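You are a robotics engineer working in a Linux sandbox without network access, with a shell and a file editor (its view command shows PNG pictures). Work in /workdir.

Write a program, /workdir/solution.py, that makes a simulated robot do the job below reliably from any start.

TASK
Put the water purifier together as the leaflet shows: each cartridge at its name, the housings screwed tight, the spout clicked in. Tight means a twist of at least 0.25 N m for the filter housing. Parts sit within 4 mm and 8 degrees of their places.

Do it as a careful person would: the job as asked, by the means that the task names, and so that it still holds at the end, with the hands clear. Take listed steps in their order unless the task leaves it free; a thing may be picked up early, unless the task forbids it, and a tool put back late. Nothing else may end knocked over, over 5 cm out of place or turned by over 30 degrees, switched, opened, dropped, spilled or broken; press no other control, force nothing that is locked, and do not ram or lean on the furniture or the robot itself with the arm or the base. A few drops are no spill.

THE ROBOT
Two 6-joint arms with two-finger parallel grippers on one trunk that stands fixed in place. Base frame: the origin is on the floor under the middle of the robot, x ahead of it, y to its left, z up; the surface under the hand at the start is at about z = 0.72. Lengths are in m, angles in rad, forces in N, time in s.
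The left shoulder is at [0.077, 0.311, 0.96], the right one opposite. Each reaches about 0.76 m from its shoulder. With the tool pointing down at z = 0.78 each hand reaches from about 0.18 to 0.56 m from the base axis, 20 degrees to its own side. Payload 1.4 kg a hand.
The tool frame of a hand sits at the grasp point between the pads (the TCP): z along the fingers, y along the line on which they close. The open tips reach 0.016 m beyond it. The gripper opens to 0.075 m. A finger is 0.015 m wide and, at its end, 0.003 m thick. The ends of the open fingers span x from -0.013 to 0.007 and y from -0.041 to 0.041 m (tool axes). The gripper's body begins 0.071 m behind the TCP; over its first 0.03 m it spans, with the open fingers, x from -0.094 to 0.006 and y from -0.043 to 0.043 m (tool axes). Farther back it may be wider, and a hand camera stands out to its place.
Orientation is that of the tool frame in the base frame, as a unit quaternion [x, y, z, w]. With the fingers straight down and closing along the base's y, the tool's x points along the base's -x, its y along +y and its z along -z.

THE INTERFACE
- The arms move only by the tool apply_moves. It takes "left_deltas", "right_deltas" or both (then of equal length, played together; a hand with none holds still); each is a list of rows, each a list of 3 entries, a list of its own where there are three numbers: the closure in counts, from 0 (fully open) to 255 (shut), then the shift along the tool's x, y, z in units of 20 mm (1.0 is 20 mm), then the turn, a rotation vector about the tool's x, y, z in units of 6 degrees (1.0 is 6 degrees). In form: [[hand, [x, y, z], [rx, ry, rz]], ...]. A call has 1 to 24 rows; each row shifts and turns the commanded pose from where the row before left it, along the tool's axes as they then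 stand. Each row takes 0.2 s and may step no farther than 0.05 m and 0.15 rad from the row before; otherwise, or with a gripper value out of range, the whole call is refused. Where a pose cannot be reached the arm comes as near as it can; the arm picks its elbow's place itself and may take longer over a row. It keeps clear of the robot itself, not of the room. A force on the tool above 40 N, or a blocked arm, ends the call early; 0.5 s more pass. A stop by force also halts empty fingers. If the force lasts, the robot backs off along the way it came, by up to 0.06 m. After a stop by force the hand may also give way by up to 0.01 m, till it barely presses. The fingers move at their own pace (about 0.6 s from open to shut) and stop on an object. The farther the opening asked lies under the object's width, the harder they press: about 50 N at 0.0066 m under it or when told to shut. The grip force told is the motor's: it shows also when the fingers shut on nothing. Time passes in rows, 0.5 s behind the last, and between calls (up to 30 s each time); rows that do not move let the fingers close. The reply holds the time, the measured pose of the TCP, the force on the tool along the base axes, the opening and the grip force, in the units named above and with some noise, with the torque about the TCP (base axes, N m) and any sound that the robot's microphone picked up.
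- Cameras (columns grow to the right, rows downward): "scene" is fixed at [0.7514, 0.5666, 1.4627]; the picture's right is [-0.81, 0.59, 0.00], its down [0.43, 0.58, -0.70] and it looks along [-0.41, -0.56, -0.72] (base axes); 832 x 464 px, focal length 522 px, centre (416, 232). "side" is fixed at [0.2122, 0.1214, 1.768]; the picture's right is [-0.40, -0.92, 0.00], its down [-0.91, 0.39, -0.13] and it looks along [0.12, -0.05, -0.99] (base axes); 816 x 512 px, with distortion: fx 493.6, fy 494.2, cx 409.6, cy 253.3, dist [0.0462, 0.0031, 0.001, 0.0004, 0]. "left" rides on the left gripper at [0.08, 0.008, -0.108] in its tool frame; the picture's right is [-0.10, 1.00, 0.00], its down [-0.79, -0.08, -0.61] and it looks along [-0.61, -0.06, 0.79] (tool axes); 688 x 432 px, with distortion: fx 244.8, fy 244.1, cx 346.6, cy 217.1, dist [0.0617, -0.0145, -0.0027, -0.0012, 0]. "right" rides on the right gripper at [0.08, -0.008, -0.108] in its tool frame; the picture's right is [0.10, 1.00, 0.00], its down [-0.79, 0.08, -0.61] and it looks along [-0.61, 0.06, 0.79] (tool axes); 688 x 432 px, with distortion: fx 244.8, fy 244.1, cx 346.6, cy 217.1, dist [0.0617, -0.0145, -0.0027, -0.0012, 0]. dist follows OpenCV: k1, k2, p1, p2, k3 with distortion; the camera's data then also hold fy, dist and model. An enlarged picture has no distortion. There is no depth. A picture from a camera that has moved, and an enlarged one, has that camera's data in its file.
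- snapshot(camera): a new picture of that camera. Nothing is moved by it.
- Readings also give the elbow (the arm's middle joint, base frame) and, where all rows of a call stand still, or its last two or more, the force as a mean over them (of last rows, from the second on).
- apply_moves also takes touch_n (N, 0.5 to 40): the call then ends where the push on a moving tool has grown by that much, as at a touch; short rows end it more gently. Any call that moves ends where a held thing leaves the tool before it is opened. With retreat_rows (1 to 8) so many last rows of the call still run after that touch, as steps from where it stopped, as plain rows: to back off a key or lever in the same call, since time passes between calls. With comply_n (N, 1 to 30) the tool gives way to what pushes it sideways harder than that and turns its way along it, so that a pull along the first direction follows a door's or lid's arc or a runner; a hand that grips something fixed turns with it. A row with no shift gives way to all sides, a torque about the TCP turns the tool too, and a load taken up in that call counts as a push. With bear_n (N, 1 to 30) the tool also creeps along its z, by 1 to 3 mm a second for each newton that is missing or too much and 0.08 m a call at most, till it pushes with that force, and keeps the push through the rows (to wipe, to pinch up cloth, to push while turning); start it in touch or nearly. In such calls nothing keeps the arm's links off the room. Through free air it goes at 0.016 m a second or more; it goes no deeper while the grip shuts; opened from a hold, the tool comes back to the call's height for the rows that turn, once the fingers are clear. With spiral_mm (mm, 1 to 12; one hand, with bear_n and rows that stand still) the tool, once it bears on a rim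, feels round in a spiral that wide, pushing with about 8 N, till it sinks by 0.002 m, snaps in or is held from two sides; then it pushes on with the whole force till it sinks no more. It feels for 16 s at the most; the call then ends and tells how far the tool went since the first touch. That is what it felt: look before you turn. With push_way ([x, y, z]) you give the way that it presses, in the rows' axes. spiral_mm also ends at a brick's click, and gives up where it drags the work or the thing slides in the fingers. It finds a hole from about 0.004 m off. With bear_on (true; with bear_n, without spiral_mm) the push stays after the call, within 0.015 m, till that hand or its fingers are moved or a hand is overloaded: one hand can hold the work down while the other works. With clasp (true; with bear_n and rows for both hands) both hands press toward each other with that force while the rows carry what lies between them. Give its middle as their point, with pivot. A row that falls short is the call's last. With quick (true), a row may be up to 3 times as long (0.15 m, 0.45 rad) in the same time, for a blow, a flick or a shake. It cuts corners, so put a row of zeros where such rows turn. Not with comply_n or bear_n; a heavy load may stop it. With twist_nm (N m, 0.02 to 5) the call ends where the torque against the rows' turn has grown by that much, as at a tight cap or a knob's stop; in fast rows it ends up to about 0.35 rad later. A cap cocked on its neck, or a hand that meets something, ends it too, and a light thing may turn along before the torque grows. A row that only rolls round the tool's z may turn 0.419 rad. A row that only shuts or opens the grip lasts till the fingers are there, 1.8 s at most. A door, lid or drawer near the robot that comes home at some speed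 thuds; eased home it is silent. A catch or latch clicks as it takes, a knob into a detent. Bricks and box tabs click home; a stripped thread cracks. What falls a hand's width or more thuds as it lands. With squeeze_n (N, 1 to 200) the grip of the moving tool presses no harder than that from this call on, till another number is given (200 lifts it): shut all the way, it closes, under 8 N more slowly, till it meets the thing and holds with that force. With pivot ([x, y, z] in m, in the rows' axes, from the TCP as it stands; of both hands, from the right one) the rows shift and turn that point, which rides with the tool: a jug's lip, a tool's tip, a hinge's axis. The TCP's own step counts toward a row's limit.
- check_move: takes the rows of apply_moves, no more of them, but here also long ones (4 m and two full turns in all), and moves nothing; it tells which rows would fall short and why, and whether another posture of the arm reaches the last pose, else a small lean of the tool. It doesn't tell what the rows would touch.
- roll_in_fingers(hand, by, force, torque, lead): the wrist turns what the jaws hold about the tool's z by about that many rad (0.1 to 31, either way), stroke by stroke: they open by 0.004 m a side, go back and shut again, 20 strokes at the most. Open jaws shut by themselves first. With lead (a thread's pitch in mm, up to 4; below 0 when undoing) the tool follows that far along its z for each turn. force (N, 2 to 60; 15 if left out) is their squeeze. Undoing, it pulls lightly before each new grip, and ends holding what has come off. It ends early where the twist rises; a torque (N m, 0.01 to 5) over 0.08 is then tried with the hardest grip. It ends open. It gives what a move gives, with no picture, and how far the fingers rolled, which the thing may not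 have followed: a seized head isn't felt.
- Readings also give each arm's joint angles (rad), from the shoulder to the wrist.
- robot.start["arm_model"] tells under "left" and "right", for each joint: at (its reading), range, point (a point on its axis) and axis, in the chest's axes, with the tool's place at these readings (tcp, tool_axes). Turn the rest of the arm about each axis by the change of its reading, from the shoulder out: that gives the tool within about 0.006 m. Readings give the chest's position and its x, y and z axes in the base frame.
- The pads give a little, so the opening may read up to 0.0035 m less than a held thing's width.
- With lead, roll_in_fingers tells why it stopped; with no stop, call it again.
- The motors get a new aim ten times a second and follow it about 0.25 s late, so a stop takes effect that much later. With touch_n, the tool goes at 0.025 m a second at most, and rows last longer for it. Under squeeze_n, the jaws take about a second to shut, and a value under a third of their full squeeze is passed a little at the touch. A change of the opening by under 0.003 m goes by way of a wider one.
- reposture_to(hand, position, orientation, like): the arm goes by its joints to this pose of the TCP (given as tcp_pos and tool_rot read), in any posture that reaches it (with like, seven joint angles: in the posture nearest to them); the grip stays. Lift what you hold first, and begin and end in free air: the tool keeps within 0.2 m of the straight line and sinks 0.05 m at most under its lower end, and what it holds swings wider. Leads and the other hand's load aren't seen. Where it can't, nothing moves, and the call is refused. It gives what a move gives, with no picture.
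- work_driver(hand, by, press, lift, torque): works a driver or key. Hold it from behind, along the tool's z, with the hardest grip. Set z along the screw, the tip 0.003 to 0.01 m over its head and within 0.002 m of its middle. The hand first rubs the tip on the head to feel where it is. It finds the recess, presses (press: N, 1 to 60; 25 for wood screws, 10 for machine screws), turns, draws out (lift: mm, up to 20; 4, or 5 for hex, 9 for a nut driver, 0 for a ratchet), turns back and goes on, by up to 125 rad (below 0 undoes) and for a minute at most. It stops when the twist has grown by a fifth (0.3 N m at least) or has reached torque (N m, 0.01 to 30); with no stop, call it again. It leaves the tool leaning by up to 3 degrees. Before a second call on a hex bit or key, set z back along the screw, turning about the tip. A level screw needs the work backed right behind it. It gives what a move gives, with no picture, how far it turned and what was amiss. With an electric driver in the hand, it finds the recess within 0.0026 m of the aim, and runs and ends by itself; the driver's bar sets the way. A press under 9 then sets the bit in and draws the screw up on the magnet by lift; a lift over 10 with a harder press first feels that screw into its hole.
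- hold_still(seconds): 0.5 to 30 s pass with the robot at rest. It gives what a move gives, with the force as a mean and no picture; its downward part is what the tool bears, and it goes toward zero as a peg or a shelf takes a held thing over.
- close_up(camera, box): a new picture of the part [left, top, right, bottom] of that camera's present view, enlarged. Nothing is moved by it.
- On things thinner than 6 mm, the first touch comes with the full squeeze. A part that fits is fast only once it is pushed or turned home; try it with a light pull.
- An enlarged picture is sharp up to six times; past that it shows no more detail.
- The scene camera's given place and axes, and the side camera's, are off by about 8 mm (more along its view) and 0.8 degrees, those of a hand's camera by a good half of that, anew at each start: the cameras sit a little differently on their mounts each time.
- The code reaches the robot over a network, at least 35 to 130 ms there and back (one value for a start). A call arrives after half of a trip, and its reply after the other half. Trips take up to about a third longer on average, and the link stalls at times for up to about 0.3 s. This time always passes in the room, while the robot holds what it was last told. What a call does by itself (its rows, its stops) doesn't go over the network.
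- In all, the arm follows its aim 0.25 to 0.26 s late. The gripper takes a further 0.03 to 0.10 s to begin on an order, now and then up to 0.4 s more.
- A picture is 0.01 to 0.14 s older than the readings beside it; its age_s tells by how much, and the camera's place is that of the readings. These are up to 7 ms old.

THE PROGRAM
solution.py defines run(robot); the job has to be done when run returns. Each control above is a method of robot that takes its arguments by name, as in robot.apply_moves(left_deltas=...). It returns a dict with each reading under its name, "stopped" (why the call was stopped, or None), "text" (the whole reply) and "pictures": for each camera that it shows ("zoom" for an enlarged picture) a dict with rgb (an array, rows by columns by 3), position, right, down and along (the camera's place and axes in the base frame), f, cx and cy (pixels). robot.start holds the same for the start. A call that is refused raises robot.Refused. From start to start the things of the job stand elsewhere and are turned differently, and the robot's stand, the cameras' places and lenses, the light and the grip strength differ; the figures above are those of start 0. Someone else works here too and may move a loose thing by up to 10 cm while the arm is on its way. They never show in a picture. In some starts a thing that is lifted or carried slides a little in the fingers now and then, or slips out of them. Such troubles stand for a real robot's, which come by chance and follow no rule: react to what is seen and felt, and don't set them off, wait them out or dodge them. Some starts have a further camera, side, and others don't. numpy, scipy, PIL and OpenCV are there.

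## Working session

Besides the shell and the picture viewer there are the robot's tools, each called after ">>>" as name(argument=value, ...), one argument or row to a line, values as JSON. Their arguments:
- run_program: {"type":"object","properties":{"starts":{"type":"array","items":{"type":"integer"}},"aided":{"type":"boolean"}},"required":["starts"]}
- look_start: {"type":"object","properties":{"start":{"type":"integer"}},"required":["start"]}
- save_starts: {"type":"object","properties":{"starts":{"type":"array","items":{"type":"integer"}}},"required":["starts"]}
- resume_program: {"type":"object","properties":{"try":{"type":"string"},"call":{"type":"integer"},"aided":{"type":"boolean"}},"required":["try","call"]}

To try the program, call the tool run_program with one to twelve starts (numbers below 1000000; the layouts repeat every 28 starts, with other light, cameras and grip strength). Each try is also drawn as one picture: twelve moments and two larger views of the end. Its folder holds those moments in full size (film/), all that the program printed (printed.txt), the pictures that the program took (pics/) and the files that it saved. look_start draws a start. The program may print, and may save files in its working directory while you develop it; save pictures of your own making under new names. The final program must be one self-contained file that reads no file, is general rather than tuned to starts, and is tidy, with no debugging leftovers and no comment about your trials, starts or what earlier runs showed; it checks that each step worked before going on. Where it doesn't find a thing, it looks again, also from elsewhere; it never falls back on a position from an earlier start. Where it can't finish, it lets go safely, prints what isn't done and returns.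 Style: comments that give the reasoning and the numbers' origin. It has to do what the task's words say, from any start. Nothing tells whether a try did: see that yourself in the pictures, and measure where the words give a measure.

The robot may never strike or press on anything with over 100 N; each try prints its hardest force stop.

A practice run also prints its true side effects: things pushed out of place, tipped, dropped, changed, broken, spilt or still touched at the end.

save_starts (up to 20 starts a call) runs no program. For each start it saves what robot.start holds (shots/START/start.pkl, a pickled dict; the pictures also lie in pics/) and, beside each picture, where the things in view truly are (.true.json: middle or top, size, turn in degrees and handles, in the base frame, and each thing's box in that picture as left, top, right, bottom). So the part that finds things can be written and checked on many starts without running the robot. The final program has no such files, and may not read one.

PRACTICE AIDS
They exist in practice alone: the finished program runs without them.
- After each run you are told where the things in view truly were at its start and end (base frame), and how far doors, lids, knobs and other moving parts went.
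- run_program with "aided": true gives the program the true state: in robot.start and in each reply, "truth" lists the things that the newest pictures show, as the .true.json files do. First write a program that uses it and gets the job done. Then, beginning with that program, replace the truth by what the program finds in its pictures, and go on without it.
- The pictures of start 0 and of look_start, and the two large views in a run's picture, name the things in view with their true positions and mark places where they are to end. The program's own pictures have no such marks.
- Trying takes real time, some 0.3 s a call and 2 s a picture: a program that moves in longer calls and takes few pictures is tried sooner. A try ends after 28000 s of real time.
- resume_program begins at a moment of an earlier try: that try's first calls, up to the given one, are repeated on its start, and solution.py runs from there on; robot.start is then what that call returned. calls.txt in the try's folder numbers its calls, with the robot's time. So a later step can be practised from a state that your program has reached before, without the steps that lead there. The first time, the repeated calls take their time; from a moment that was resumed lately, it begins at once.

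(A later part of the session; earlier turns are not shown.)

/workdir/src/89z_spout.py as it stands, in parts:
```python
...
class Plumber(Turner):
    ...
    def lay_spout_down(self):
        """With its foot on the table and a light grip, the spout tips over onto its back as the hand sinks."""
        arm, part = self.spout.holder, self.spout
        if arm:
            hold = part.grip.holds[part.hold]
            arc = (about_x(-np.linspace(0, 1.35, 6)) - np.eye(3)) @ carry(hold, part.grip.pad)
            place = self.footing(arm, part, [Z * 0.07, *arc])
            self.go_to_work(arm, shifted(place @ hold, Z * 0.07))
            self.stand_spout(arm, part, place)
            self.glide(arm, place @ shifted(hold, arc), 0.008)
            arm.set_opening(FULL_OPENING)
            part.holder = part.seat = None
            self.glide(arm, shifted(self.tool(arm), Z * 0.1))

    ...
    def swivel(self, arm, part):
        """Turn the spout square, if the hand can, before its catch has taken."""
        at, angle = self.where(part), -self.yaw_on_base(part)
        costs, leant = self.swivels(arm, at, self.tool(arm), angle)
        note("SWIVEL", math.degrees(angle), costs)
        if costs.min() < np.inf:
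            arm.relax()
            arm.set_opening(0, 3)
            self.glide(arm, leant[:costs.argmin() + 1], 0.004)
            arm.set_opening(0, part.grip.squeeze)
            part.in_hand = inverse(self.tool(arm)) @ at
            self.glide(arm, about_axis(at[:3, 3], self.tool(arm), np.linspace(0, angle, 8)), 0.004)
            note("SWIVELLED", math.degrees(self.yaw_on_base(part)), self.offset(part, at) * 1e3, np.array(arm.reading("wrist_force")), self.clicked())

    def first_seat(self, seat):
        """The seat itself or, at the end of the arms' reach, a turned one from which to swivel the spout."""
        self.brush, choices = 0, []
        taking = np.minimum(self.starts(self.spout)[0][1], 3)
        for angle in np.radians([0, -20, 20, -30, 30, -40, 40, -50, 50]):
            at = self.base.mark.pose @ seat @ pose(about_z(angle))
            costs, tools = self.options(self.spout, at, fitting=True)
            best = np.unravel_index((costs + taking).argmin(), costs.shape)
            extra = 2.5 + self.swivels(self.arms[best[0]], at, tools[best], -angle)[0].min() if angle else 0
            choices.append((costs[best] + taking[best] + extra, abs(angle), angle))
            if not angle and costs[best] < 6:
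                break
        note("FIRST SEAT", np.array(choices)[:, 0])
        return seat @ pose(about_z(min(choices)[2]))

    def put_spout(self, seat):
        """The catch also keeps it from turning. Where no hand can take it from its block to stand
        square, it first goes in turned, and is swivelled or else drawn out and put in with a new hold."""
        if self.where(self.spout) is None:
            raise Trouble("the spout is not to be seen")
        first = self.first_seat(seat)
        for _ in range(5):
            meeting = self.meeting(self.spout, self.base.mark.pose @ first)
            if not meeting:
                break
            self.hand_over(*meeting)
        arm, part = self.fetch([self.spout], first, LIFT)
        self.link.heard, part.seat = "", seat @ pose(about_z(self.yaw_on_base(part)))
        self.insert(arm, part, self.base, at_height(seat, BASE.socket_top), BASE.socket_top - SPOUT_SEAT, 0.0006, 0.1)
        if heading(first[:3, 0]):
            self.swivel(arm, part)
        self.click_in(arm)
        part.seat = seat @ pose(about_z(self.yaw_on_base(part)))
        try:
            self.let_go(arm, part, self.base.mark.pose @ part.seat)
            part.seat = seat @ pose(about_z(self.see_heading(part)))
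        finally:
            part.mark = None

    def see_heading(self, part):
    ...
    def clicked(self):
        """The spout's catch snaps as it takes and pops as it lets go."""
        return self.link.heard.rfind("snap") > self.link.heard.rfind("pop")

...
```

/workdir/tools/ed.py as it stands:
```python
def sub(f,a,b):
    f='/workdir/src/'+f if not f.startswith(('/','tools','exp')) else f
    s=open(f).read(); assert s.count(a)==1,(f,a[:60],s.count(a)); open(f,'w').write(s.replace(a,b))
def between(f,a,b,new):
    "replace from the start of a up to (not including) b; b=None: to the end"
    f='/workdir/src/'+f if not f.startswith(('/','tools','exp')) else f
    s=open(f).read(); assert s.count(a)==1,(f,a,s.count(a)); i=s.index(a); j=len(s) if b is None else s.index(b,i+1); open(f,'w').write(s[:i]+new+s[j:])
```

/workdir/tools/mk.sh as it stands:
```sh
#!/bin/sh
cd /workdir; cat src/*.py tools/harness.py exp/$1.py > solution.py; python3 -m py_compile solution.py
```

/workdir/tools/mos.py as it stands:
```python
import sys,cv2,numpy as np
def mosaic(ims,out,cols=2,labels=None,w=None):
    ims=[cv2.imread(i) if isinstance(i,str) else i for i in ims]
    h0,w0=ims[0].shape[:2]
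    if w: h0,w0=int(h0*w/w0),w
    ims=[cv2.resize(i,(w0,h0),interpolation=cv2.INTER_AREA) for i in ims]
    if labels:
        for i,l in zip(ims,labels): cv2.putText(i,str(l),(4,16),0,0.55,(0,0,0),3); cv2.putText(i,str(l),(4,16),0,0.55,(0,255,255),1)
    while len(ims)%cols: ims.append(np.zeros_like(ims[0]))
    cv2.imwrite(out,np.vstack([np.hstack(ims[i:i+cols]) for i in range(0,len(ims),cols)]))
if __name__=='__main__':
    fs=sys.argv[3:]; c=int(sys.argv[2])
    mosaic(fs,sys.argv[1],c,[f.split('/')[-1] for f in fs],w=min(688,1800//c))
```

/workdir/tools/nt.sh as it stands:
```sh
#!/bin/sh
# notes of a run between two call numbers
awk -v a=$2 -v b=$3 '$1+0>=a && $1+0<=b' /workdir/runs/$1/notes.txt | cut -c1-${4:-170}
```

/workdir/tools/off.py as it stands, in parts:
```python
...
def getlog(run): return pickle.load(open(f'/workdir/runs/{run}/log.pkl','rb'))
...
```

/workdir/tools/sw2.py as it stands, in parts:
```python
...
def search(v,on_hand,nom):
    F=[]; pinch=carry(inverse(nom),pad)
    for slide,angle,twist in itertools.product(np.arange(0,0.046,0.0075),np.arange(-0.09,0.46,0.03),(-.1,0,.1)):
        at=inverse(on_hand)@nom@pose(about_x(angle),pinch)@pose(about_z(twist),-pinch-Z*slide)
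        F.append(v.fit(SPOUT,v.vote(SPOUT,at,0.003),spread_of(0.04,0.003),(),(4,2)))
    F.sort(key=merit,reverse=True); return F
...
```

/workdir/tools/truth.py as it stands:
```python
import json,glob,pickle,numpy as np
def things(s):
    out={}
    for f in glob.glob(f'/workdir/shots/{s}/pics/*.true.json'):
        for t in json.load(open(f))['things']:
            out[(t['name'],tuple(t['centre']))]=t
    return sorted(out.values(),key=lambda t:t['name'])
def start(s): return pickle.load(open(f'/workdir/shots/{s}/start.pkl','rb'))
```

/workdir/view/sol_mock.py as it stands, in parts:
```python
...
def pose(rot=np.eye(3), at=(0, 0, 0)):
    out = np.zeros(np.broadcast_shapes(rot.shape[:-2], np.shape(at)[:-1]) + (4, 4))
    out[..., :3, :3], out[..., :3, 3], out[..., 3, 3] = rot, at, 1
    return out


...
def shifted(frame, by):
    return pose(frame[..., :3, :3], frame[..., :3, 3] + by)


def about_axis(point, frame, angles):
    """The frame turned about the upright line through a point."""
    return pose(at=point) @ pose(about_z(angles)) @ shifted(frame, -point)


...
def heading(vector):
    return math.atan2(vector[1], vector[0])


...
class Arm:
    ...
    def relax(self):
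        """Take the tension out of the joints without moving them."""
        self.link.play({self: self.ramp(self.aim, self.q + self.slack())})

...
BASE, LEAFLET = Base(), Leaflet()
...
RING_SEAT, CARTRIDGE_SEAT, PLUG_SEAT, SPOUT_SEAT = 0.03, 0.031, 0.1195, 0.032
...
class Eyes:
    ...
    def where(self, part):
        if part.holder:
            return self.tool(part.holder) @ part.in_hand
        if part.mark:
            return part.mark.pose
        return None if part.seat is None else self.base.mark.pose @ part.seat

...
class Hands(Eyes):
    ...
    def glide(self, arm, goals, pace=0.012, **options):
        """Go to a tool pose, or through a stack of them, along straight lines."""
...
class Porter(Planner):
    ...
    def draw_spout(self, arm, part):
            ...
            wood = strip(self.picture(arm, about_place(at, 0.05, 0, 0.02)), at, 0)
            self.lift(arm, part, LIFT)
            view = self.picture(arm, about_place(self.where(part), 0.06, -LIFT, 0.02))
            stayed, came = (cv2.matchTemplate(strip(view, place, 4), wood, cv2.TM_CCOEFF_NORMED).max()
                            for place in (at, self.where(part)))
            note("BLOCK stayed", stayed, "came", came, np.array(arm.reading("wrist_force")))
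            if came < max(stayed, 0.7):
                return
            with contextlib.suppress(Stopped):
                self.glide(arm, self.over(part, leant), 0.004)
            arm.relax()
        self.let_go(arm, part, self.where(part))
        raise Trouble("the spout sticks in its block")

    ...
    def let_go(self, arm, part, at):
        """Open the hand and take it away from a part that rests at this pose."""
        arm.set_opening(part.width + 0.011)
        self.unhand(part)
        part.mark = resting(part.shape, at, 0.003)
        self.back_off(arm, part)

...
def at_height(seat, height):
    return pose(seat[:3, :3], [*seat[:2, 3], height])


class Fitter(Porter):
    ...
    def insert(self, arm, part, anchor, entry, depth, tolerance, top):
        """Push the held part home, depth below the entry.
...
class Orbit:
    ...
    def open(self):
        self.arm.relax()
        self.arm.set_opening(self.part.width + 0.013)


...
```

>>> run_program(
  starts=[26,54,82,16,44],
)

```text
start 26: the program ran to its end; ended at 471 s after 278 calls; force stops 0; side effects: wf bowl0 is still touched; picture: runs/040_start26/film.png
truly, at the start (base frame, m): purifier base middle [0.405, -0.026, 0.745], turned -9.0 degrees; seal ring middle [0.385, 0.256, 0.738], turned -90.0 degrees; sediment cartridge middle [0.511, 0.443, 0.77], turned -2.0 degrees; end plug middle [0.307, 0.139, 0.733], turned -142.0 degrees; seal ring middle [0.475, 0.256, 0.738], turned -90.0 degrees; carbon cartridge middle [0.734, 0.241, 0.77], turned -57.0 degrees; end plug middle [0.462, 0.171, 0.733], turned 51.0 degrees; seal ring middle [0.565, 0.256, 0.738], turned -90.0 degrees; mineral cartridge middle [0.27, 0.335, 0.77], turned -60.0 degrees; end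 plug middle [0.399, 0.193, 0.733], turned -103.0 degrees; filter housing middle [0.283, -0.107, 0.747], turned 58.0 degrees; filter housing middle [0.478, -0.107, 0.772], turned -99.0 degrees; filter housing middle [0.615, -0.245, 0.794], turned 63.0 degrees; purifier spout middle [0.386, -0.303, 0.834], turned -90.0 degrees; housing board middle [0.484, -0.253, 0.736], turned -90.0 degrees; side rail middle [0.49, 0.611, 0.742], turned 0.0 degrees
truly, at the end (base frame, m): purifier base middle [0.417, -0.066, 0.745], turned 12.0 degrees; seal ring middle [0.385, 0.256, 0.738], turned -90.0 degrees; sediment cartridge middle [0.511, 0.443, 0.77], turned -2.0 degrees; end plug middle [0.307, 0.139, 0.733], turned -142.0 degrees; seal ring middle [0.475, 0.256, 0.738], turned -90.0 degrees; carbon cartridge middle [0.734, 0.241, 0.77], turned -57.0 degrees; end plug middle [0.462, 0.171, 0.733], turned 51.0 degrees; seal ring middle [0.565, 0.256, 0.738], turned -90.0 degrees; mineral cartridge middle [0.27, 0.335, 0.77], turned -60.0 degrees; end plug middle [0.399, 0.193, 0.733], turned -103.0 degrees; filter housing middle [0.101, -0.18, 0.072], turned 81.0 degrees; filter housing middle [0.51, -0.118, 0.772], turned -78.0 degrees; filter housing middle [0.615, -0.246, 0.794], turned 63.0 degrees; purifier spout middle [0.48, -0.45, 0.727], turned -55.0 degrees; cartridge board middle [0.475, 0.32, 0.731], turned -90.0 degrees; housing board middle [0.484, -0.253, 0.736], turned -90.0 degrees
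Mishap: the spout does not click in.
Mishap: no hand can take the spout to its place.
Mishap: no hand can take the spout to its place.
in False
81 PLAN spout 3.339 right 30 True [ 0.527 -0.008  0.752] -50 1 0
167 SWIVEL 49.6 [2.1 0.6 0.5 0.6 0.7 0.9]
174 SWIVELLED -1.176 [-0.486  0.802 -0.466] [-9.4 -2.  -2. ] True
186 SPOUT YAW [-8.8 -8.1 -9.1] -8.782
186 PLAN spout 7.776 right 34 True [ 0.526 -0.008  0.752] -50 1 0
238 SWIVEL 50.16 [2.4 0.7 0.5 0.6 0.7 0.9]
245 SWIVELLED -1.466 [-0.4  2.8 -0.5] [-10.1  -1.6  -3.3] True
246 TROUBLE the spout does not click in
250 TROUBLE no hand can take the spout to its place
262 TROUBLE no hand can take the spout to its place
time 470.5 calls 279 278 wall 475 robot 401 cpu 66

start 54: the program ran to its end; ended at 292 s after 161 calls; force stops 0; side effects: none; picture: runs/040_start54/film.png
truly, at the start (base frame, m): purifier base middle [0.405, -0.026, 0.745], turned -9.0 degrees; seal ring middle [0.385, 0.256, 0.738], turned -90.0 degrees; sediment cartridge middle [0.511, 0.443, 0.77], turned -2.0 degrees; end plug middle [0.307, 0.139, 0.733], turned -142.0 degrees; seal ring middle [0.475, 0.256, 0.738], turned -90.0 degrees; carbon cartridge middle [0.734, 0.241, 0.77], turned -57.0 degrees; end plug middle [0.462, 0.171, 0.733], turned 51.0 degrees; seal ring middle [0.565, 0.256, 0.738], turned -90.0 degrees; mineral cartridge middle [0.27, 0.335, 0.77], turned -60.0 degrees; end plug middle [0.399, 0.193, 0.733], turned -103.0 degrees; filter housing middle [0.283, -0.107, 0.747], turned 58.0 degrees; filter housing middle [0.478, -0.107, 0.772], turned -99.0 degrees; filter housing middle [0.615, -0.245, 0.794], turned 63.0 degrees; purifier spout middle [0.386, -0.303, 0.834], turned -90.0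 degrees; housing board middle [0.484, -0.253, 0.736], turned -90.0 degrees; side rail middle [0.49, 0.611, 0.742], turned 0.0 degrees
truly, at the end (base frame, m): purifier base middle [0.405, -0.026, 0.745], turned -9.0 degrees; seal ring middle [0.385, 0.256, 0.738], turned -90.0 degrees; sediment cartridge middle [0.511, 0.443, 0.77], turned -2.0 degrees; end plug middle [0.307, 0.139, 0.733], turned -142.0 degrees; seal ring middle [0.475, 0.256, 0.738], turned -90.0 degrees; carbon cartridge middle [0.734, 0.241, 0.77], turned -57.0 degrees; end plug middle [0.462, 0.171, 0.733], turned 51.0 degrees; seal ring middle [0.565, 0.256, 0.738], turned -90.0 degrees; mineral cartridge middle [0.27, 0.335, 0.77], turned -60.0 degrees; end plug middle [0.399, 0.193, 0.733], turned -103.0 degrees; filter housing middle [0.283, -0.107, 0.747], turned 58.0 degrees; filter housing middle [0.478, -0.107, 0.772], turned -99.0 degrees; filter housing middle [0.615, -0.245, 0.794], turned 63.0 degrees; purifier spout middle [0.526, -0.039, 0.853], turned -10.0 degrees; cartridge board middle [0.475, 0.32, 0.731], turned -90.0 degrees; housing board middle [0.484, -0.253, 0.736], turned -90.0 degrees
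in True
94 PLAN spout 3.372 right 30 True [ 0.536 -0.018  0.752] -50 1 0
140 SWIVEL 50.06 [inf 1.1 0.6 0.6 0.7 0.9]
147 SWIVELLED 0.1982 [-1.2  0.6  0.3] [-7.2 -2.4 -2. ] False
148 CLICK 4 True [-3.5  1.2  4.6]
160 SPOUT YAW [-1.2 -2.8 -1.4] -1.379
time 292.3 calls 162 161 wall 251 robot 209 cpu 37

start 82: the program ran to its end; ended at 580 s after 320 calls; force stops 0; side effects: none; picture: runs/040_start82/film.png
truly, at the start (base frame, m): purifier base middle [0.405, -0.026, 0.745], turned -9.0 degrees; seal ring middle [0.385, 0.256, 0.738], turned -90.0 degrees; sediment cartridge middle [0.511, 0.443, 0.77], turned -2.0 degrees; end plug middle [0.307, 0.139, 0.733], turned -142.0 degrees; seal ring middle [0.475, 0.256, 0.738], turned -90.0 degrees; carbon cartridge middle [0.734, 0.241, 0.77], turned -57.0 degrees; end plug middle [0.462, 0.171, 0.733], turned 51.0 degrees; seal ring middle [0.565, 0.256, 0.738], turned -90.0 degrees; mineral cartridge middle [0.27, 0.335, 0.77], turned -60.0 degrees; end plug middle [0.399, 0.193, 0.733], turned -103.0 degrees; filter housing middle [0.283, -0.107, 0.747], turned 58.0 degrees; filter housing middle [0.478, -0.107, 0.772], turned -99.0 degrees; filter housing middle [0.615, -0.245, 0.794], turned 63.0 degrees; purifier spout middle [0.386, -0.303, 0.834], turned -90.0 degrees; side rail middle [0.49, 0.611, 0.742], turned 0.0 degrees; post cap middle [0.355, 0.732, 0.737], turned -90.0 degrees
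truly, at the end (base frame, m): purifier base middle [0.409, -0.026, 0.745], turned -11.0 degrees; seal ring middle [0.385, 0.256, 0.738], turned -90.0 degrees; sediment cartridge middle [0.511, 0.443, 0.77], turned -2.0 degrees; end plug middle [0.307, 0.139, 0.733], turned -142.0 degrees; seal ring middle [0.475, 0.256, 0.738], turned -90.0 degrees; carbon cartridge middle [0.734, 0.241, 0.77], turned -57.0 degrees; end plug middle [0.462, 0.171, 0.733], turned 51.0 degrees; seal ring middle [0.565, 0.256, 0.738], turned -90.0 degrees; mineral cartridge middle [0.27, 0.335, 0.77], turned -60.0 degrees; end plug middle [0.399, 0.193, 0.733], turned -103.0 degrees; filter housing middle [0.283, -0.107, 0.747], turned 58.0 degrees; filter housing middle [0.479, -0.108, 0.773], turned -104.0 degrees; filter housing middle [0.615, -0.246, 0.794], turned 63.0 degrees; purifier spout middle [0.524, -0.515, 0.736], turned -119.0 degrees; tea packet middle [0.48, -0.59, 0.731], turned -82.0 degrees; chocolate packet middle [0.59, -0.611, 0.728], turned -95.0 degrees
Mishap: the spout has slipped in the fingers.
Mishap: the base is not where it was.
in False
While clearing away: stopped in row 8 (right hand): the held thing left the tool; the commanded pose is now the measured one.
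While clearing away: stopped in row 8 (right hand): the held thing left the tool; the commanded pose is now the measured one.
75 PLAN spout 3.431 right 30 True [ 0.528 -0.001  0.752] -50 1 0
105 SWIVEL 50.38 [inf 1.1 0.6 0.6 0.7 0.9]
112 SWIVELLED 0.02278 [-1.6  0.5 -0.9] [-8.4 -4.1 -1. ] False
113 CLICK 4 True [ 0.1 -0.2  7.1]
125 SPOUT YAW [-5.1  1.2 -2.8] -2.848
125 MEETING 6.117 0 [-72.  30.] [0.34  0.12  0.785] [-0.    -0.951 -0.309] [ 0.     0.5   -0.866]
152 PLAN spout 3.282 right 30 True [ 0.528 -0.001  0.752] -50 1 0
220 SWIVEL 47.99 [inf 1.3 0.6 0.6 0.7 0.8]
227 SWIVELLED 0.2325 [-3.8  2.1 -0.3] [-8.2 -2.6 -1.7] False
228 CLICK 4 True [ 2.7 -0.1  8. ]
240 SPOUT YAW [-8.7 -0.6 -5.2] -5.245
240 PLAN spout 9.122 right 34 True [ 0.53  -0.002  0.752] -50 1 0
253 TROUBLE the spout has slipped in the fingers
268 PLAN spout 6.708 right 34 True [ 0.53  -0.002  0.752] -20 1 0
301 TROUBLE the base is not where it was
time 579.9 calls 321 320 wall 549 robot 479 cpu 63

start 16: the program ran to its end; ended at 152 s after 82 calls; force stops 0; side effects: none; picture: runs/040_start16/film.png
truly, at the start (base frame, m): purifier base middle [0.423, -0.015, 0.745], turned -20.0 degrees; seal ring middle [0.335, 0.156, 0.738], turned -90.0 degrees; sediment cartridge middle [0.481, 0.3, 0.778], turned 9.0 degrees; end plug middle [0.579, 0.314, 0.733], turned -53.0 degrees; seal ring middle [0.425, 0.156, 0.738], turned -90.0 degrees; carbon cartridge middle [0.594, 0.148, 0.77], turned 72.0 degrees; end plug middle [0.27, 0.262, 0.733], turned 85.0 degrees; seal ring middle [0.515, 0.156, 0.738], turned -90.0 degrees; mineral cartridge middle [0.337, 0.317, 0.778], turned -86.0 degrees; end plug middle [0.424, 0.351, 0.733], turned -47.0 degrees; filter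 housing middle [0.373, -0.27, 0.786], turned -66.0 degrees; filter housing middle [0.465, -0.266, 0.786], turned 76.0 degrees; filter housing middle [0.508, -0.383, 0.794], turned -121.0 degrees; purifier spout middle [0.302, -0.477, 0.834], turned -87.0 degrees; cartridge board middle [0.425, 0.22, 0.731], turned -90.0 degrees; housing board middle [0.398, -0.423, 0.736], turned -87.0 degrees
truly, at the end (base frame, m): purifier base middle [0.424, -0.015, 0.745], turned -20.0 degrees; seal ring middle [0.335, 0.156, 0.738], turned -90.0 degrees; sediment cartridge middle [0.481, 0.3, 0.778], turned 9.0 degrees; end plug middle [0.579, 0.314, 0.733], turned -53.0 degrees; seal ring middle [0.425, 0.156, 0.738], turned -90.0 degrees; carbon cartridge middle [0.594, 0.148, 0.77], turned 72.0 degrees; end plug middle [0.27, 0.262, 0.733], turned 85.0 degrees; seal ring middle [0.515, 0.156, 0.738], turned -90.0 degrees; mineral cartridge middle [0.337, 0.317, 0.778], turned -86.0 degrees; end plug middle [0.424, 0.351, 0.733], turned -47.0 degrees; filter housing middle [0.373, -0.27, 0.786], turned -66.0 degrees; filter housing middle [0.465, -0.266, 0.786], turned 76.0 degrees; filter housing middle [0.508, -0.383, 0.794], turned -121.0 degrees; purifier spout middle [0.539, -0.05, 0.853], turned -24.0 degrees; housing board middle [0.398, -0.422, 0.736], turned -87.0 degrees; side rail middle [0.44, 0.511, 0.742], turned 0.0 degrees
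in True
25 PLAN spout 3.308 right 30 True [ 0.541 -0.032  0.752] -40 1 0
61 SWIVEL 40.04 [0.639 0.407 0.498 0.609 0.735 0.867]
67 SWIVELLED 0.04615 [ 0.037  0.066 -0.615] [-8.6 -2.4 -2.6] False
68 CLICK 4 False [0.4 0.4 6.8]
69 CLICK 8 True [-1.   0.  10.8]
81 SPOUT YAW [-5.4 -6.5 -4.6] -5.372
time 151.5 calls 83 82 wall 131 robot 110 cpu 19

start 44: the program ran to its end; ended at 139 s after 73 calls; force stops 0; side effects: none; picture: runs/040_start44/film.png
truly, at the start (base frame, m): purifier base middle [0.423, -0.015, 0.745], turned -20.0 degrees; seal ring middle [0.335, 0.156, 0.738], turned -90.0 degrees; sediment cartridge middle [0.481, 0.3, 0.778], turned 9.0 degrees; end plug middle [0.579, 0.314, 0.733], turned -53.0 degrees; seal ring middle [0.425, 0.156, 0.738], turned -90.0 degrees; carbon cartridge middle [0.594, 0.148, 0.77], turned 72.0 degrees; end plug middle [0.27, 0.262, 0.733], turned 85.0 degrees; seal ring middle [0.515, 0.156, 0.738], turned -90.0 degrees; mineral cartridge middle [0.337, 0.317, 0.778], turned -86.0 degrees; end plug middle [0.424, 0.351, 0.733], turned -47.0 degrees; filter housing middle [0.373, -0.27, 0.786], turned -66.0 degrees; filter housing middle [0.465, -0.266, 0.786], turned 76.0 degrees; filter housing middle [0.508, -0.383, 0.794], turned -121.0 degrees; purifier spout middle [0.302, -0.477, 0.834], turned -87.0 degrees; cartridge board middle [0.425, 0.22, 0.731], turned -90.0 degrees; housing board middle [0.398, -0.423, 0.736], turned -87.0 degrees
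truly, at the end (base frame, m): purifier base middle [0.423, -0.015, 0.745], turned -20.0 degrees; seal ring middle [0.335, 0.156, 0.738], turned -90.0 degrees; sediment cartridge middle [0.481, 0.3, 0.778], turned 9.0 degrees; end plug middle [0.579, 0.314, 0.733], turned -53.0 degrees; seal ring middle [0.425, 0.156, 0.738], turned -90.0 degrees; carbon cartridge middle [0.594, 0.148, 0.77], turned 72.0 degrees; end plug middle [0.27, 0.262, 0.733], turned 85.0 degrees; seal ring middle [0.515, 0.156, 0.738], turned -90.0 degrees; mineral cartridge middle [0.337, 0.317, 0.778], turned -86.0 degrees; end plug middle [0.424, 0.351, 0.733], turned -47.0 degrees; filter housing middle [0.373, -0.27, 0.786], turned -66.0 degrees; filter housing middle [0.465, -0.266, 0.786], turned 76.0 degrees; filter housing middle [0.508, -0.383, 0.794], turned -121.0 degrees; purifier spout middle [0.539, -0.05, 0.853], turned -24.0 degrees; housing board middle [0.398, -0.423, 0.736], turned -87.0 degrees; side rail middle [0.44, 0.511, 0.742], turned 0.0 degrees
in True
22 PLAN spout 3.306 right 30 True [ 0.541 -0.035  0.752] -40 1 0
53 SWIVEL 39.76 [1.1 0.4 0.5 0.6 0.7 0.8]
59 SWIVELLED -0.4167 [ 0.2 -1.5 -1.6] [-9.4 -3.5 -0.5] False
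60 CLICK 4 True [-1.8 -1.4  7.7]
72 SPOUT YAW [-4.3 -6.2 -3.4] -4.265
time 138.8 calls 74 73 wall 126 robot 100 cpu 18
```

```bash
cd /workdir && cat tools/calls.py | head -30; python3 - <<'E'
exec(open('/workdir/tools/off.py').read())
import re
for run in ['040_start26','040_start82','040_start54','040_start16','040_start44']:
    print(run)
    for n,c in enumerate(getlog(run)):
        t=c['res'].get('text','') if c.get('res') else ''
        m=[l for l in t.split('\n') if re.search('snap|pop|thud|click|sound',l)]
        if m: print('  ',n,c['name'] if 'name' in c else '',m)
E
grep -n "heard" src/*.py; grep "ALIGN\|PUSH\|UNDER" runs/040_start26/notes.txt | cut -c1-110 | head -50
```

```text
import pickle,sys,numpy as np
np.set_printoptions(precision=1,suppress=True,linewidth=200)
L=pickle.load(open(f'/workdir/runs/{sys.argv[1]}/log.pkl','rb'))
for l in L[int(sys.argv[2]):int(sys.argv[3])+1]:
    a=l.get('args',{}); r=l.get('res',{}); h=a.get('hand') or a.get('camera') or ('left' if 'left_deltas' in a else 'right')
    if l['name']=='close_up': print(l['n'],'pic',h); continue
    rows=a.get(h+'_deltas',[])
    print(l['n'],l['name'][:5],h,len(rows),rows[-1][0] if rows else '',{k:v for k,v in a.items() if k in('quick','squeeze_n')} or '',np.array(r[h+'_tcp_pos'])*1e3,'F',np.array(r[h+'_wrist_force']),'T',r[h+'_torque'],round(r[h+'_opening']*1e3,1),r.get('heard') or '',(r.get('stopped') or '')[:60])
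040_start26
   167 apply_moves ['heard: snap']
   196 apply_moves ['heard: pop']
   238 apply_moves ['heard: snap']
   246 apply_moves ['heard: pop, thud']
040_start82
   113 apply_moves ['heard: snap']
   117 apply_moves ['heard: pop']
   136 apply_moves ['heard: snap']
   137 apply_moves ['heard: pop']
   228 apply_moves ['heard: snap']
   232 apply_moves ['heard: pop']
   245 apply_moves ['heard: snap']
   249 apply_moves ['heard: pop']
040_start54
   148 apply_moves ['heard: snap']
040_start16
   61 apply_moves ['heard: snap']
   67 apply_moves ['heard: pop']
   69 apply_moves ['heard: snap']
040_start44
   53 apply_moves ['heard: snap']
   59 apply_moves ['heard: pop']
   60 apply_moves ['heard: snap']
src/10_arm.py:269:        self.robot, self.readings, self.heard, self.arms = robot, robot.start, "", []
src/10_arm.py:278:        self.heard += str(reply.get("heard") or "")
src/88_fit.py:166:        self.link.heard = ""
src/88_fit.py:172:        if "thud" in self.link.heard:
src/89z_spout.py:189:        self.link.heard, part.seat = "", seat @ pose(about_z(self.yaw_on_base(part)))
src/89z_spout.py:220:        return self.link.heard.rfind("snap") > self.link.heard.rfind("pop")
114 ALIGN spout [ 0.7 -2.8] 3.372 [-0.021  0.021] 2
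121 ALIGN spout [-0.705 -0.571] 2.182 [ 0.244 -0.297] 2
134 ALIGN spout [0.6 1.1] 4.343 [-0.571 -0.832] 2
142 ALIGN spout [-1.1 -0.2] 3.594 [-0.254 -0.671] 2
145 ALIGN spout [-0.509 -0.642] 3.861 [-0.314 -0.577] 2
149 ALIGN spout [-0.557 -0.626] 4.313 [-0.387 -0.566] 2
162 ALIGN spout [0.288 0.838] 3.736 [-1.1 -1.1] 2
164 ALIGN spout [0.039 0.232] 3.987 [-1.1 -1. ] 2
166 PUSH spout 0.012 [  1.4   1.4 -10.2] [1.7 1.1 0.7]
167 PUSH spout 0.0189 [  1.4   0.5 -19.1] [2.7 0.7 5.7]
218 ALIGN spout [-0.8 -1.1] 2.876 [ 0.469 -0.072] 2
224 ALIGN spout [-0.877 -0.384] 3.276 [ 0.45  -0.265] 2
235 ALIGN spout [ 0.042 -0.239] 3.5 [ 0.304 -0.198] 2
237 PUSH spout 0.012 [ -0.    0.1 -10.6] [0.6 1.3 1.2]
238 PUSH spout 0.0189 [ -0.4  -0.2 -17.8] [3.1 0.9 7.5]
```

View /workdir/runs/040_start26/film.png

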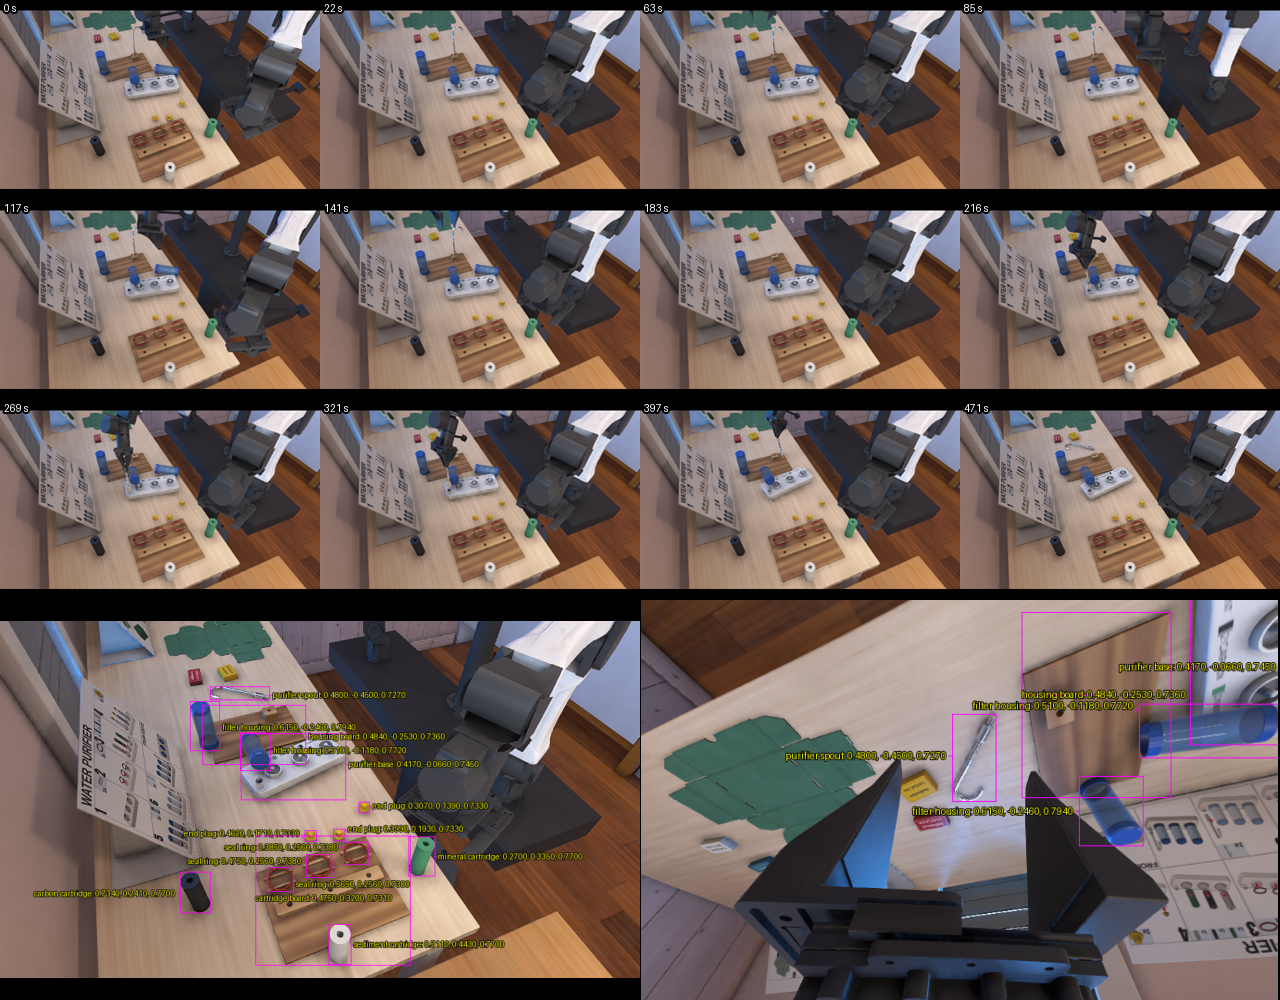

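```bash
cd /workdir && python3 tools/calls.py 040_start82 103 119; python3 tools/calls.py 040_start82 226 233;  python3 tools/calls.py 040_start54 146 153; python3 tools/calls.py 040_start44 58 65; sed -n 92,200p src/10_arm.py
```

```text
103 apply right 6 255  [531.5 -15.1 916.8] F [-0.3  0.5  2.3] T [-0.02, 0.05, -0.02] 7.6  
104 apply right 5 255  [532.3 -14.8 910.1] F [7.7 3.7 0.7] T [-0.04, 0.07, -0.05] 7.6  
105 apply right 5 255  [531.8 -14.4 902.3] F [6.2 4.4 4. ] T [-0.07, 0.15, 0.01] 7.6  
106 apply right 1 255  [532.2 -14.7 902. ] F [-0.8 -0.4  1. ] T [-0.01, 0.03, -0.02] 7.6  
107 apply right 2 255 {'squeeze_n': 3} [532.4 -14.9 902. ] F [-2.9 -2.3 -0.6] T [0.02, -0.06, -0.01] 8.9  
108 apply right 15 255  [532.4 -13.2 901. ] F [5.6 4.  1.2] T [-0.02, 0.13, 0.05] 8.9  
109 apply right 2 255 {'squeeze_n': 50} [532.5 -13.1 901. ] F [ 6.4  3.8 -0.1] T [-0.03, 0.12, 0.05] 7.8  
110 apply right 24 255  [533.2 -14.1 898.8] F [-6.2 -2.9 -0.9] T [0.06, -0.12, -0.07] 7.8  
111 apply right 24 255  [533.1 -13.3 897.9] F [-8.7 -3.7 -1.7] T [-0.02, -0.08, -0.07] 7.8  
112 apply right 11 255  [532.7 -13.4 897.7] F [-8.4 -4.1 -1. ] T [-0.01, -0.06, -0.02] 7.8  
113 apply right 3 255  [531.9 -13.4 896. ] F [ 0.1 -0.2  7.1] T [-0.01, 0.05, 0.0] 7.8 snap 
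114 apply right 1 255  [531.7 -12.4 897.4] F [2.8 1.5 1.4] T [-0.02, -0.04, 0.03] 7.8  
115 apply right 2 190 {'squeeze_n': 200} [530.1 -13.  897.2] F [5.5 1.5 2.1] T [-0.09, 0.05, 0.0] 18.7  
116 apply right 10 190  [520.8 -64.1 952.3] F [ 0.   1.4 -3.1] T [-0.05, -0.05, -0.1] 18.7  
117 apply right 24 190  [ 416.4 -107.1 1005. ] F [5.1 1.6 1.8] T [0.07, -0.07, 0.06] 18.7 pop 
118 pic right
119 apply right 14 190  [ 293.9 -422.3 1009. ] F [ 2.8 -1.   2.9] T [0.0, -0.11, -0.07] 18.7  
226 apply right 24 255  [536.8  -8.1 908.6] F [-8.8 -2.8 -1.7] T [-0.02, -0.06, -0.08] 7.7  
227 apply right 3 255  [536.1  -8.4 908.8] F [-8.2 -2.6 -1.7] T [0.02, -0.07, -0.05] 7.7  
228 apply right 3 255  [535.1  -8.3 906.7] F [ 2.7 -0.1  8. ] T [-0.1, -0.01, 0.0] 7.7 snap 
229 apply right 1 255  [535.4  -7.2 907.8] F [ 0.1 -1.  -0.1] T [0.13, -0.06, 0.05] 7.7  
230 apply right 2 190 {'squeeze_n': 200} [535.4  -7.4 907.9] F [1.7 0.1 0.6] T [0.01, 0.01, -0.01] 18.7  
231 apply right 10 190  [525.9 -62.8 953.3] F [-0.2  1.1 -2.9] T [-0.05, -0.07, -0.08] 18.7  
232 apply right 24 190  [ 419.8 -111.  1005. ] F [4.4 1.1 0.8] T [0.04, -0.06, 0.07] 18.7 pop 
233 pic right
146 apply right 24 255  [533.1 -15.2 899.5] F [-9.1 -2.8 -2. ] T [0.07, -0.08, -0.06] 7.9  
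147 apply right 11 255  [532.9 -16.3 898.9] F [-7.2 -2.4 -2. ] T [0.03, -0.08, -0.09] 7.9  
148 apply right 3 255  [532.6 -16.1 896.3] F [-3.5  1.2  4.6] T [-0.35, 0.3, 0.03] 7.9 snap 
149 apply right 1 255  [533.  -16.  897.5] F [-7.1 -1.6 -3.6] T [-0.1, -0.06, 0.0] 7.9  
150 apply right 2 190 {'squeeze_n': 200} [532.5 -15.6 897.5] F [ 0.  -0.4 -0.1] T [0.01, 0.01, -0.04] 19.0  
151 apply right 10 190  [527.9 -66.1 958.2] F [5.  1.4 0.1] T [-0.03, -0.04, -0.06] 19.0  
152 apply right 13 190  [ 417.5  -92.4 1015.5] F [5.7 2.7 2.3] T [0.09, -0.01, -0.03] 19.0  
153 pic right
58 apply right 24 255  [546.5 -27.4 903.7] F [-9.1 -1.8 -1.3] T [-0.28, 0.02, -0.12] 7.8  
59 apply right 14 255  [546.7 -27.8 903.4] F [-9.4 -3.5 -0.5] T [-0.02, -0.08, -0.11] 7.7 pop 
60 apply right 3 255  [546.4 -28.2 902. ] F [-1.8 -1.4  7.7] T [-0.26, 0.19, -0.01] 7.7 snap 
61 apply right 1 255  [546.1 -27.4 904.1] F [-2.7 -0.9  1.1] T [-0.11, 0.01, 0.05] 7.7  
62 apply right 2 190 {'squeeze_n': 200} [546.1 -27.1 904.2] F [0.2 0.3 0.7] T [-0.04, 0.04, 0.03] 18.6  
63 apply right 10 190  [531.3 -67.9 960.9] F [ 0.4  0.9 -2.4] T [-0.02, -0.03, -0.1] 18.6  
64 apply right 14 190  [ 420.4  -87.2 1008.7] F [5.9 3.2 2. ] T [0.15, -0.02, -0.01] 18.6  
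65 pic right
    def opening(self):
        return self.reading("opening")

    @property
    def q(self):
        """The joint readings have three decimals, the TCP four: refine the one by the other."""
        q = np.delete(self.reading("joint angles"), 2)
        shift = jacobian(self.side, q)[3:]
        error = self.reading("tcp_pos") - forward(self.side, q)[0][:3, 3]
        return q + shift.T @ np.linalg.solve(shift @ shift.T + 0.03 * np.eye(3), error)

    def slack(self):
        """Offset of the aim at which friction holds a joint equally well both ways."""
        return (self.lag_up + self.lag_down) / 2

    def load_lag(self, q):
        return LOAD_LAG * np.abs(gravity_torque(self.side, q))

    def friction(self, q):
        """How far the aim must lie from that offset for the joints to slide."""
        return (self.lag_up - self.lag_down) / 2 + self.load_lag(q)

    def rows(self, aims):
        rows, here = [], forward(self.side, self.aim)[0]
        for aim in aims:
            there = forward(self.side, aim)[0]
            step = inverse(here) @ there
            rows.append([self.closure, (step[:3, 3] / 0.02).tolist(), (turn_vector(step) / math.radians(6)).tolist()])
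            here = there
        return rows

    def stride(self, a, b):
        step = difference(forward(self.side, a)[0], forward(self.side, b)[0])
        return length(step[3:]), length(step[:3])

    def lead(self, path, pace, force=None):
        """Aims, one a row, that take the joints along the path and make the tool exert the force."""
        here = self.q
        dense = []
        for a, b in zip([here] + list(path), path):
            far, turned = self.stride(a, b)
            count = max(1, math.ceil(max(far / pace, turned / min(0.12, 5 * pace), np.abs(b - a).max() / 0.2)))
            dense += [a + (b - a) * (k + 1) / count for k in range(count)]
        if pace > 0.01:
            # Ease out, so that inertia does not carry the joints past their usual lag.
            before = dense[-2] if len(dense) > 1 else here
            dense[-1:] = [before + (dense[-1] - before) * share for share in (0.55, 0.85, 1)]
        way = np.clip((self.aim - here - self.slack()) / self.friction(here), -0.5, 0.5)
        aims, last = [], self.aim
        for k, q in enumerate(dense):
            ahead = dense[min(k + 3, len(dense) - 1)] - (dense[k - 1] if k else here)
            way = np.where(np.abs(ahead) > 0.0015, np.sign(ahead), way)
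            aim = q + self.slack() + way * self.friction(q)
            if force is not None:
                aim = aim + jacobian(self.side, q)[3:].T @ force / STIFFNESS
            aims += self.ramp(last, aim)
            last = aims[-1]
        return aims

    def allowed(self, aim):
        """The robot ends a call at an aim that has the fingers in its trunk, though they lag behind it."""
        aim = np.clip(aim, LOW + 0.005, HIGH - 0.005)
        tool = forward(self.side, aim)[0]
        fingers = moved_balls(tool, hand_balls(self.opening)[:2 * len(FINGER_BALLS)])
        depth = 0.004 - gaps(fingers[:, :3], fingers[:, 3], TRUNK[:1]).min()
        return backward(self.side, shifted(tool, X * depth)) if depth > 0 else aim

    def ramp(self, start, aim):
        """Aims from start to aim that keep within the 0.05 m and 0.15 rad of a row."""
        aim = self.allowed(aim)
        for count in itertools.count(1):
            aims = [start + (aim - start) * (k + 1) / count for k in range(count)]
            if all(far < 0.049 and turned < 0.147 for far, turned in map(self.stride, [start] + aims, aims)):
                return aims

    def follow(self, path, pace=0.036, force=None, rest=2, **options):
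        """Go through a list of joint vectors, at most pace (m) a row."""
        start = self.q
        aims = self.lead(path, pace, force)
        self.link.play({self: aims + aims[-1:] * rest}, **options)
        if force is None and rest:
            self.learn_lag(path[-1] - (path[-2] if len(path) > 1 else start))

    def learn_lag(self, last_step):
        """Friction differs between arms, so follow the lag of joints that have just slid."""
        q = self.q
        for known, way in ((self.lag_up, 1), (self.lag_down, -1)):
            lag = self.aim - q - way * self.load_lag(q)
            slid = (way * last_step > 0.02) & (np.abs(lag - known) < 0.012)
            known[slid] += 0.3 * (lag - known)[slid]

    def settle(self, goal, point, way, tolerance, tries):
        """Bring a point in the tool frame onto the line along way on which the joints goal have it.

        Under a steady aim a joint breaks loose with a jump of 5 to 10 mrad, some mm at the tool. A
        pulse of one row moves it by as little as 1 mrad and leaves no tension behind. The wrist
        answers pulses most evenly and the elbow least, so as few joints as will do are moved.
        """
        along, goal, extra = np.outer(way, way), goal.copy(), np.zeros(6)
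        for _ in range(tries):
            q = self.q
            effect = jacobian(self.side, q, carry(forward(self.side, q)[0], point))

            def near(step):
                turned, error = np.split(effect @ (goal - q - step), 2)
                return length(turned) < 0.035 and abs(error @ way) < 0.002 and length(error - along @ error) < tolerance

            if near(0):
                return
```

```bash
cd /workdir && sh tools/nt.sh 040_start82 296 321 150 | grep -v "^.* settle" | tail -32; python3 tools/calls.py 040_start82 302 320 | cut -c1-170
```

```text
300 held spout (0.78 211 2.8 [-0.4 -4.7 -1.7 -0.6  0.7 -0.2])
300 observe base None
301 observe base None
301 TROUBLE the base is not where it was
301 wall 512 robot 446
302 travel right 1 1 1 [ 0.445 -0.435  0.939]
305 held spout (0.81 213 2.8 [ 1.2 81.5 -2.5 10.5 -0.4 -7.6])
305 travel right 1 1 1 [ 0.393 -0.404  0.939]
308 TRACE [[ 92.2  -0.4 118.2] [ 92.2  -0.5 117.4] [ 91.2  -0.4 120.4] [ 93.5  -0.5 115.7] [ 91.   -0.4 121.2]] (0.81 0.8 0.78 0.76 0.72) [  0.4 -13.1
312 SLIDE 2 [ 1.1  0.1 -0.1] [-3.7  0.4  1. ] 0.0085 7
315 STOPPED apply_moves stopped in row 8 (right hand): the held thing left the tool; the commanded pose is now the measured one
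317 travel right 2 2 1 [ 0.3 -0.4  1. ]
318 STOPPED apply_moves stopped in row 8 (right hand): the held thing left the tool; the commanded pose is now the measured one
320 wall 549 robot 479
302 apply right 5 255  [535.8 -17.3 926.5] F [-4.3 -2.4 -2.9] T [0.05, -0.08, -0.02] 7.7  
303 apply right 17 255  [ 439.  -444.9  934.3] F [ 5.7 -1.3 -0.2] T [0.07, 0.08, 0.11] 7.7  
304 repos right 0   [ 439.2 -443.7  933.6] F [ 0.   0.7 -0.5] T [-0.02, -0.06, -0.02] 7.7  
305 pic right
306 apply right 6 255  [ 388.9 -414.1  934.7] F [ 4.4 -1.6  1.5] T [0.0, 0.07, -0.1] 7.7  
307 repos right 0   [ 388.4 -414.8  934.4] F [ 0.2 -0.6 -0.1] T [-0.02, 0.0, -0.01] 7.7  
308 pic right
309 apply right 11 255  [ 388.  -414.6  885.9] F [-0.3  0.8  3.3] T [-0.12, 0.12, 0.01] 7.7  
310 apply right 14 255  [ 390.  -415.9  863. ] F [-4.   1.6 12.5] T [0.19, 0.74, 0.02] 7.7  
311 apply right 2 255 {'squeeze_n': 3} [ 391.4 -415.6  863.2] F [-3.7  0.4 13. ] T [0.19, 0.75, 0.07] 8.5  
312 apply right 10 255  [ 389.8 -414.3  864.3] F [-3.7  0.4  1. ] T [0.03, -0.16, 0.04] 8.5  
313 apply right 1 255  [ 390.2 -414.2  864.7] F [ 1.4 -0.7 -1.7] T [-0.01, 0.04, 0.02] 8.5  
314 apply right 24 255  [ 572.9 -458.4  873.3] F [-7.3  1.2 20. ] T [0.59, 1.9, 0.1] 6.4  
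315 apply right 9 255  [ 630.6 -472.3  874.2] F [ 2.7 -0.7  2.5] T [0.11, 0.52, 0.06] 3.0  stopped in row 8 (right hand): the held thing left the tool;
316 repos left 0   [ 314.6  412.1 1010.9] F [ 0.7 -0.1 -0.4] T [0.0, -0.02, 0.01] 29.9  
317 repos right 0   [ 631.  -472.6  875.5] F [ 0.1 -1.1  0.8] T [-0.01, 0.11, 0.02] 3.6  
318 apply right 16 255  [ 515.1 -476.8  931.3] F [-2.9  0.  -0.4] T [0.03, 0.13, -0.05] 0.0  stopped in row 8 (right hand): the held thing left the tool;
319 repos left 0   [ 314.7  412.  1010.9] F [-0.5  0.2 -0.3] T [0.01, -0.01, 0.02] 29.9  
320 repos right 0   [ 522.1 -478.9  933.5] F [ 0.2 -0.7  0.5] T [0.01, -0.02, -0.01] 0.0  
```

```bash
cd /workdir && export OMP_NUM_THREADS=1 && python3 - <<'E'
exec(open('tools/ed.py').read())
f='89z_spout.py'
sub(f,'''        if costs.min() < np.inf:
            arm.relax()''','''        if costs.min() < np.inf and not self.clicked():
            arm.relax()''')
sub(f,'''            self.glide(arm, about_axis(at[:3, 3], self.tool(arm), np.linspace(0, angle, 8)), 0.004)
''','''            # The arm sags by about 2 mm on the way.
            for tool in about_axis(at[:3, 3], shifted(self.tool(arm), Z * 0.002), np.linspace(0, angle, 5)[1:]):
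                if not self.clicked():
                    self.glide(arm, tool, 0.004)
''')
sub(f,"extra = 2.5 + self.swivels","extra = 1.5 + 3 * abs(angle) + self.swivels")
sub(f,'''        self.insert(arm, part, self.base, at_height(seat, BASE.socket_top), BASE.socket_top - SPOUT_SEAT, 0.0006, 0.1)
        if heading(first[:3, 0]):
''','''        # To be swivelled, it stays 6 mm short of its catch.
        short = 0.006 if heading(first[:3, 0]) else 0
        self.insert(arm, part, self.base, at_height(seat, BASE.socket_top), BASE.socket_top - SPOUT_SEAT - short, 0.0006, 0.1)
        if short:
''')
sub(f,'''            self.let_go(arm, part, self.base.mark.pose @ part.seat)
''','''            self.let_go(arm, part, self.base.mark.pose @ part.seat)
            if self.tool(arm)[:3, 2] @ self.where(part)[:3, 1] > 0.3:
                # On the arch's side, the finger tips are not yet past it.
                self.glide(arm, self.tool(arm) @ pose(at=-Z * 0.025), 0.01)
''')
sub(f,'''            self.glide(arm, place @ shifted(hold, arc), 0.008)
''','''            with contextlib.suppress(Stopped):
                self.glide(arm, place @ shifted(hold, arc), 0.008)
''')
E
sh tools/mk.sh sw2; python3 tools/mock.py 26 16 25 24 6 -v | grep "PLAN spout\|SWIV\|FIRST\|cpu\|TROUBLE"
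```

```text
TROUBLE the housing is not on its neck
FIRST SEAT [ inf  8.5 14.3  7.8 11.8  9.3 11.1 11.  11.3]
PLAN spout 4.182 right 30 True [ 0.527 -0.003  0.752] -30 1 0
SWIVEL 30.1 [inf 1.2 0.6 0.6 0.7 0.8]
FIRST SEAT [ inf  9.4 14.3  8.7 11.8 10.2 11.1 11.9 11.3]
PLAN spout 5.06 right 30 True [ 0.527 -0.003  0.752] -30 1 0
SWIVEL 29.98 [inf 1.2 0.6 0.6 0.7 0.8]
FIRST SEAT [ inf  9.4 14.3  8.7 11.8 10.2 11.1 11.9 11.3]
PLAN spout 5.068 right 30 True [ 0.527 -0.003  0.752] -30 1 0
SWIVEL 30 [inf 1.2 0.6 0.6 0.7 0.8]
FIRST SEAT [ inf  9.4 14.3  8.7 11.8 10.2 11.1 11.9 11.3]
PLAN spout 5.067 right 30 True [ 0.527 -0.003  0.752] -30 1 0
SWIVEL 30.01 [inf 1.2 0.6 0.6 0.7 0.8]
FIRST SEAT [ inf  9.4 14.3  8.7 11.8 10.2 11.1 11.9 11.3]
PLAN spout 5.066 right 30 True [ 0.527 -0.003  0.752] -30 1 0
SWIVEL 30.02 [inf 1.2 0.6 0.6 0.7 0.8]
FIRST SEAT [ inf  9.4 14.3  8.7 11.8 10.2 11.1 11.9 11.3]
PLAN spout 5.065 right 30 True [ 0.527 -0.003  0.752] -30 1 0
SWIVEL 30.03 [inf 1.2 0.6 0.6 0.7 0.8]
26 cpu 28 time 1254 rows 4167 calls 514 pics 122
FIRST SEAT [ 7.5  6.6  inf  7.2  inf  9.   inf 10.9  inf]
PLAN spout 3.673 right 30 True [ 0.542 -0.034  0.752] -20 1 0
SWIVEL 20.01 [1.6 0.5 0.5 0.6 0.7 0.8]
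FIRST SEAT [ 7.6  7.3  inf  7.9  inf  9.6  inf 11.5  inf]
PLAN spout 4.311 right 30 True [ 0.542 -0.034  0.752] -20 1 0
SWIVEL 20.02 [1.6 0.5 0.5 0.6 0.7 0.8]
FIRST SEAT [ 7.6  7.3  inf  7.9  inf  9.6  inf 11.5  inf]
PLAN spout 4.311 right 30 True [ 0.542 -0.034  0.752] -20 1 0
SWIVEL 20.03 [1.6 0.5 0.5 0.6 0.7 0.8]
FIRST SEAT [ 7.6  7.3  inf  7.9  inf  9.6  inf 11.5  inf]
PLAN spout 4.31 right 30 True [ 0.542 -0.034  0.752] -20 1 0
SWIVEL 20.04 [1.6 0.5 0.5 0.6 0.7 0.8]
FIRST SEAT [ 7.6  7.3  inf  7.9  inf  9.6  inf 11.5  inf]
PLAN spout 4.31 right 30 True [ 0.542 -0.034  0.752] -20 1 0
SWIVEL 20.05 [1.6 0.5 0.5 0.6 0.7 0.8]
FIRST SEAT [ 7.6  7.3  inf  7.9  inf  9.6  inf 11.5  inf]
PLAN spout 4.309 right 30 True [ 0.542 -0.034  0.752] -20 1 0
SWIVEL 20.05 [1.6 0.5 0.5 0.6 0.7 0.8]
16 cpu 18 time 1120 rows 3692 calls 462 pics 116
FIRST SEAT [ 7.  10.  11.2 11.6  inf  inf  inf  inf  inf]
PLAN spout 6.954 right 34 True [ 0.622 -0.173  0.752] 0 1 0
25 cpu 9 time 1117 rows 3671 calls 468 pics 111
FIRST SEAT [1.]
PLAN spout 1.023 right 25 True [ 0.527 -0.194  0.752] 0 1 0
24 cpu 9 time 1060 rows 3572 calls 420 pics 103
FIRST SEAT [1.]
PLAN spout 1.041 right 25 True [ 0.489 -0.055  0.752] 0 1 0
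6 cpu 10 time 1009 rows 3420 calls 393 pics 99
```

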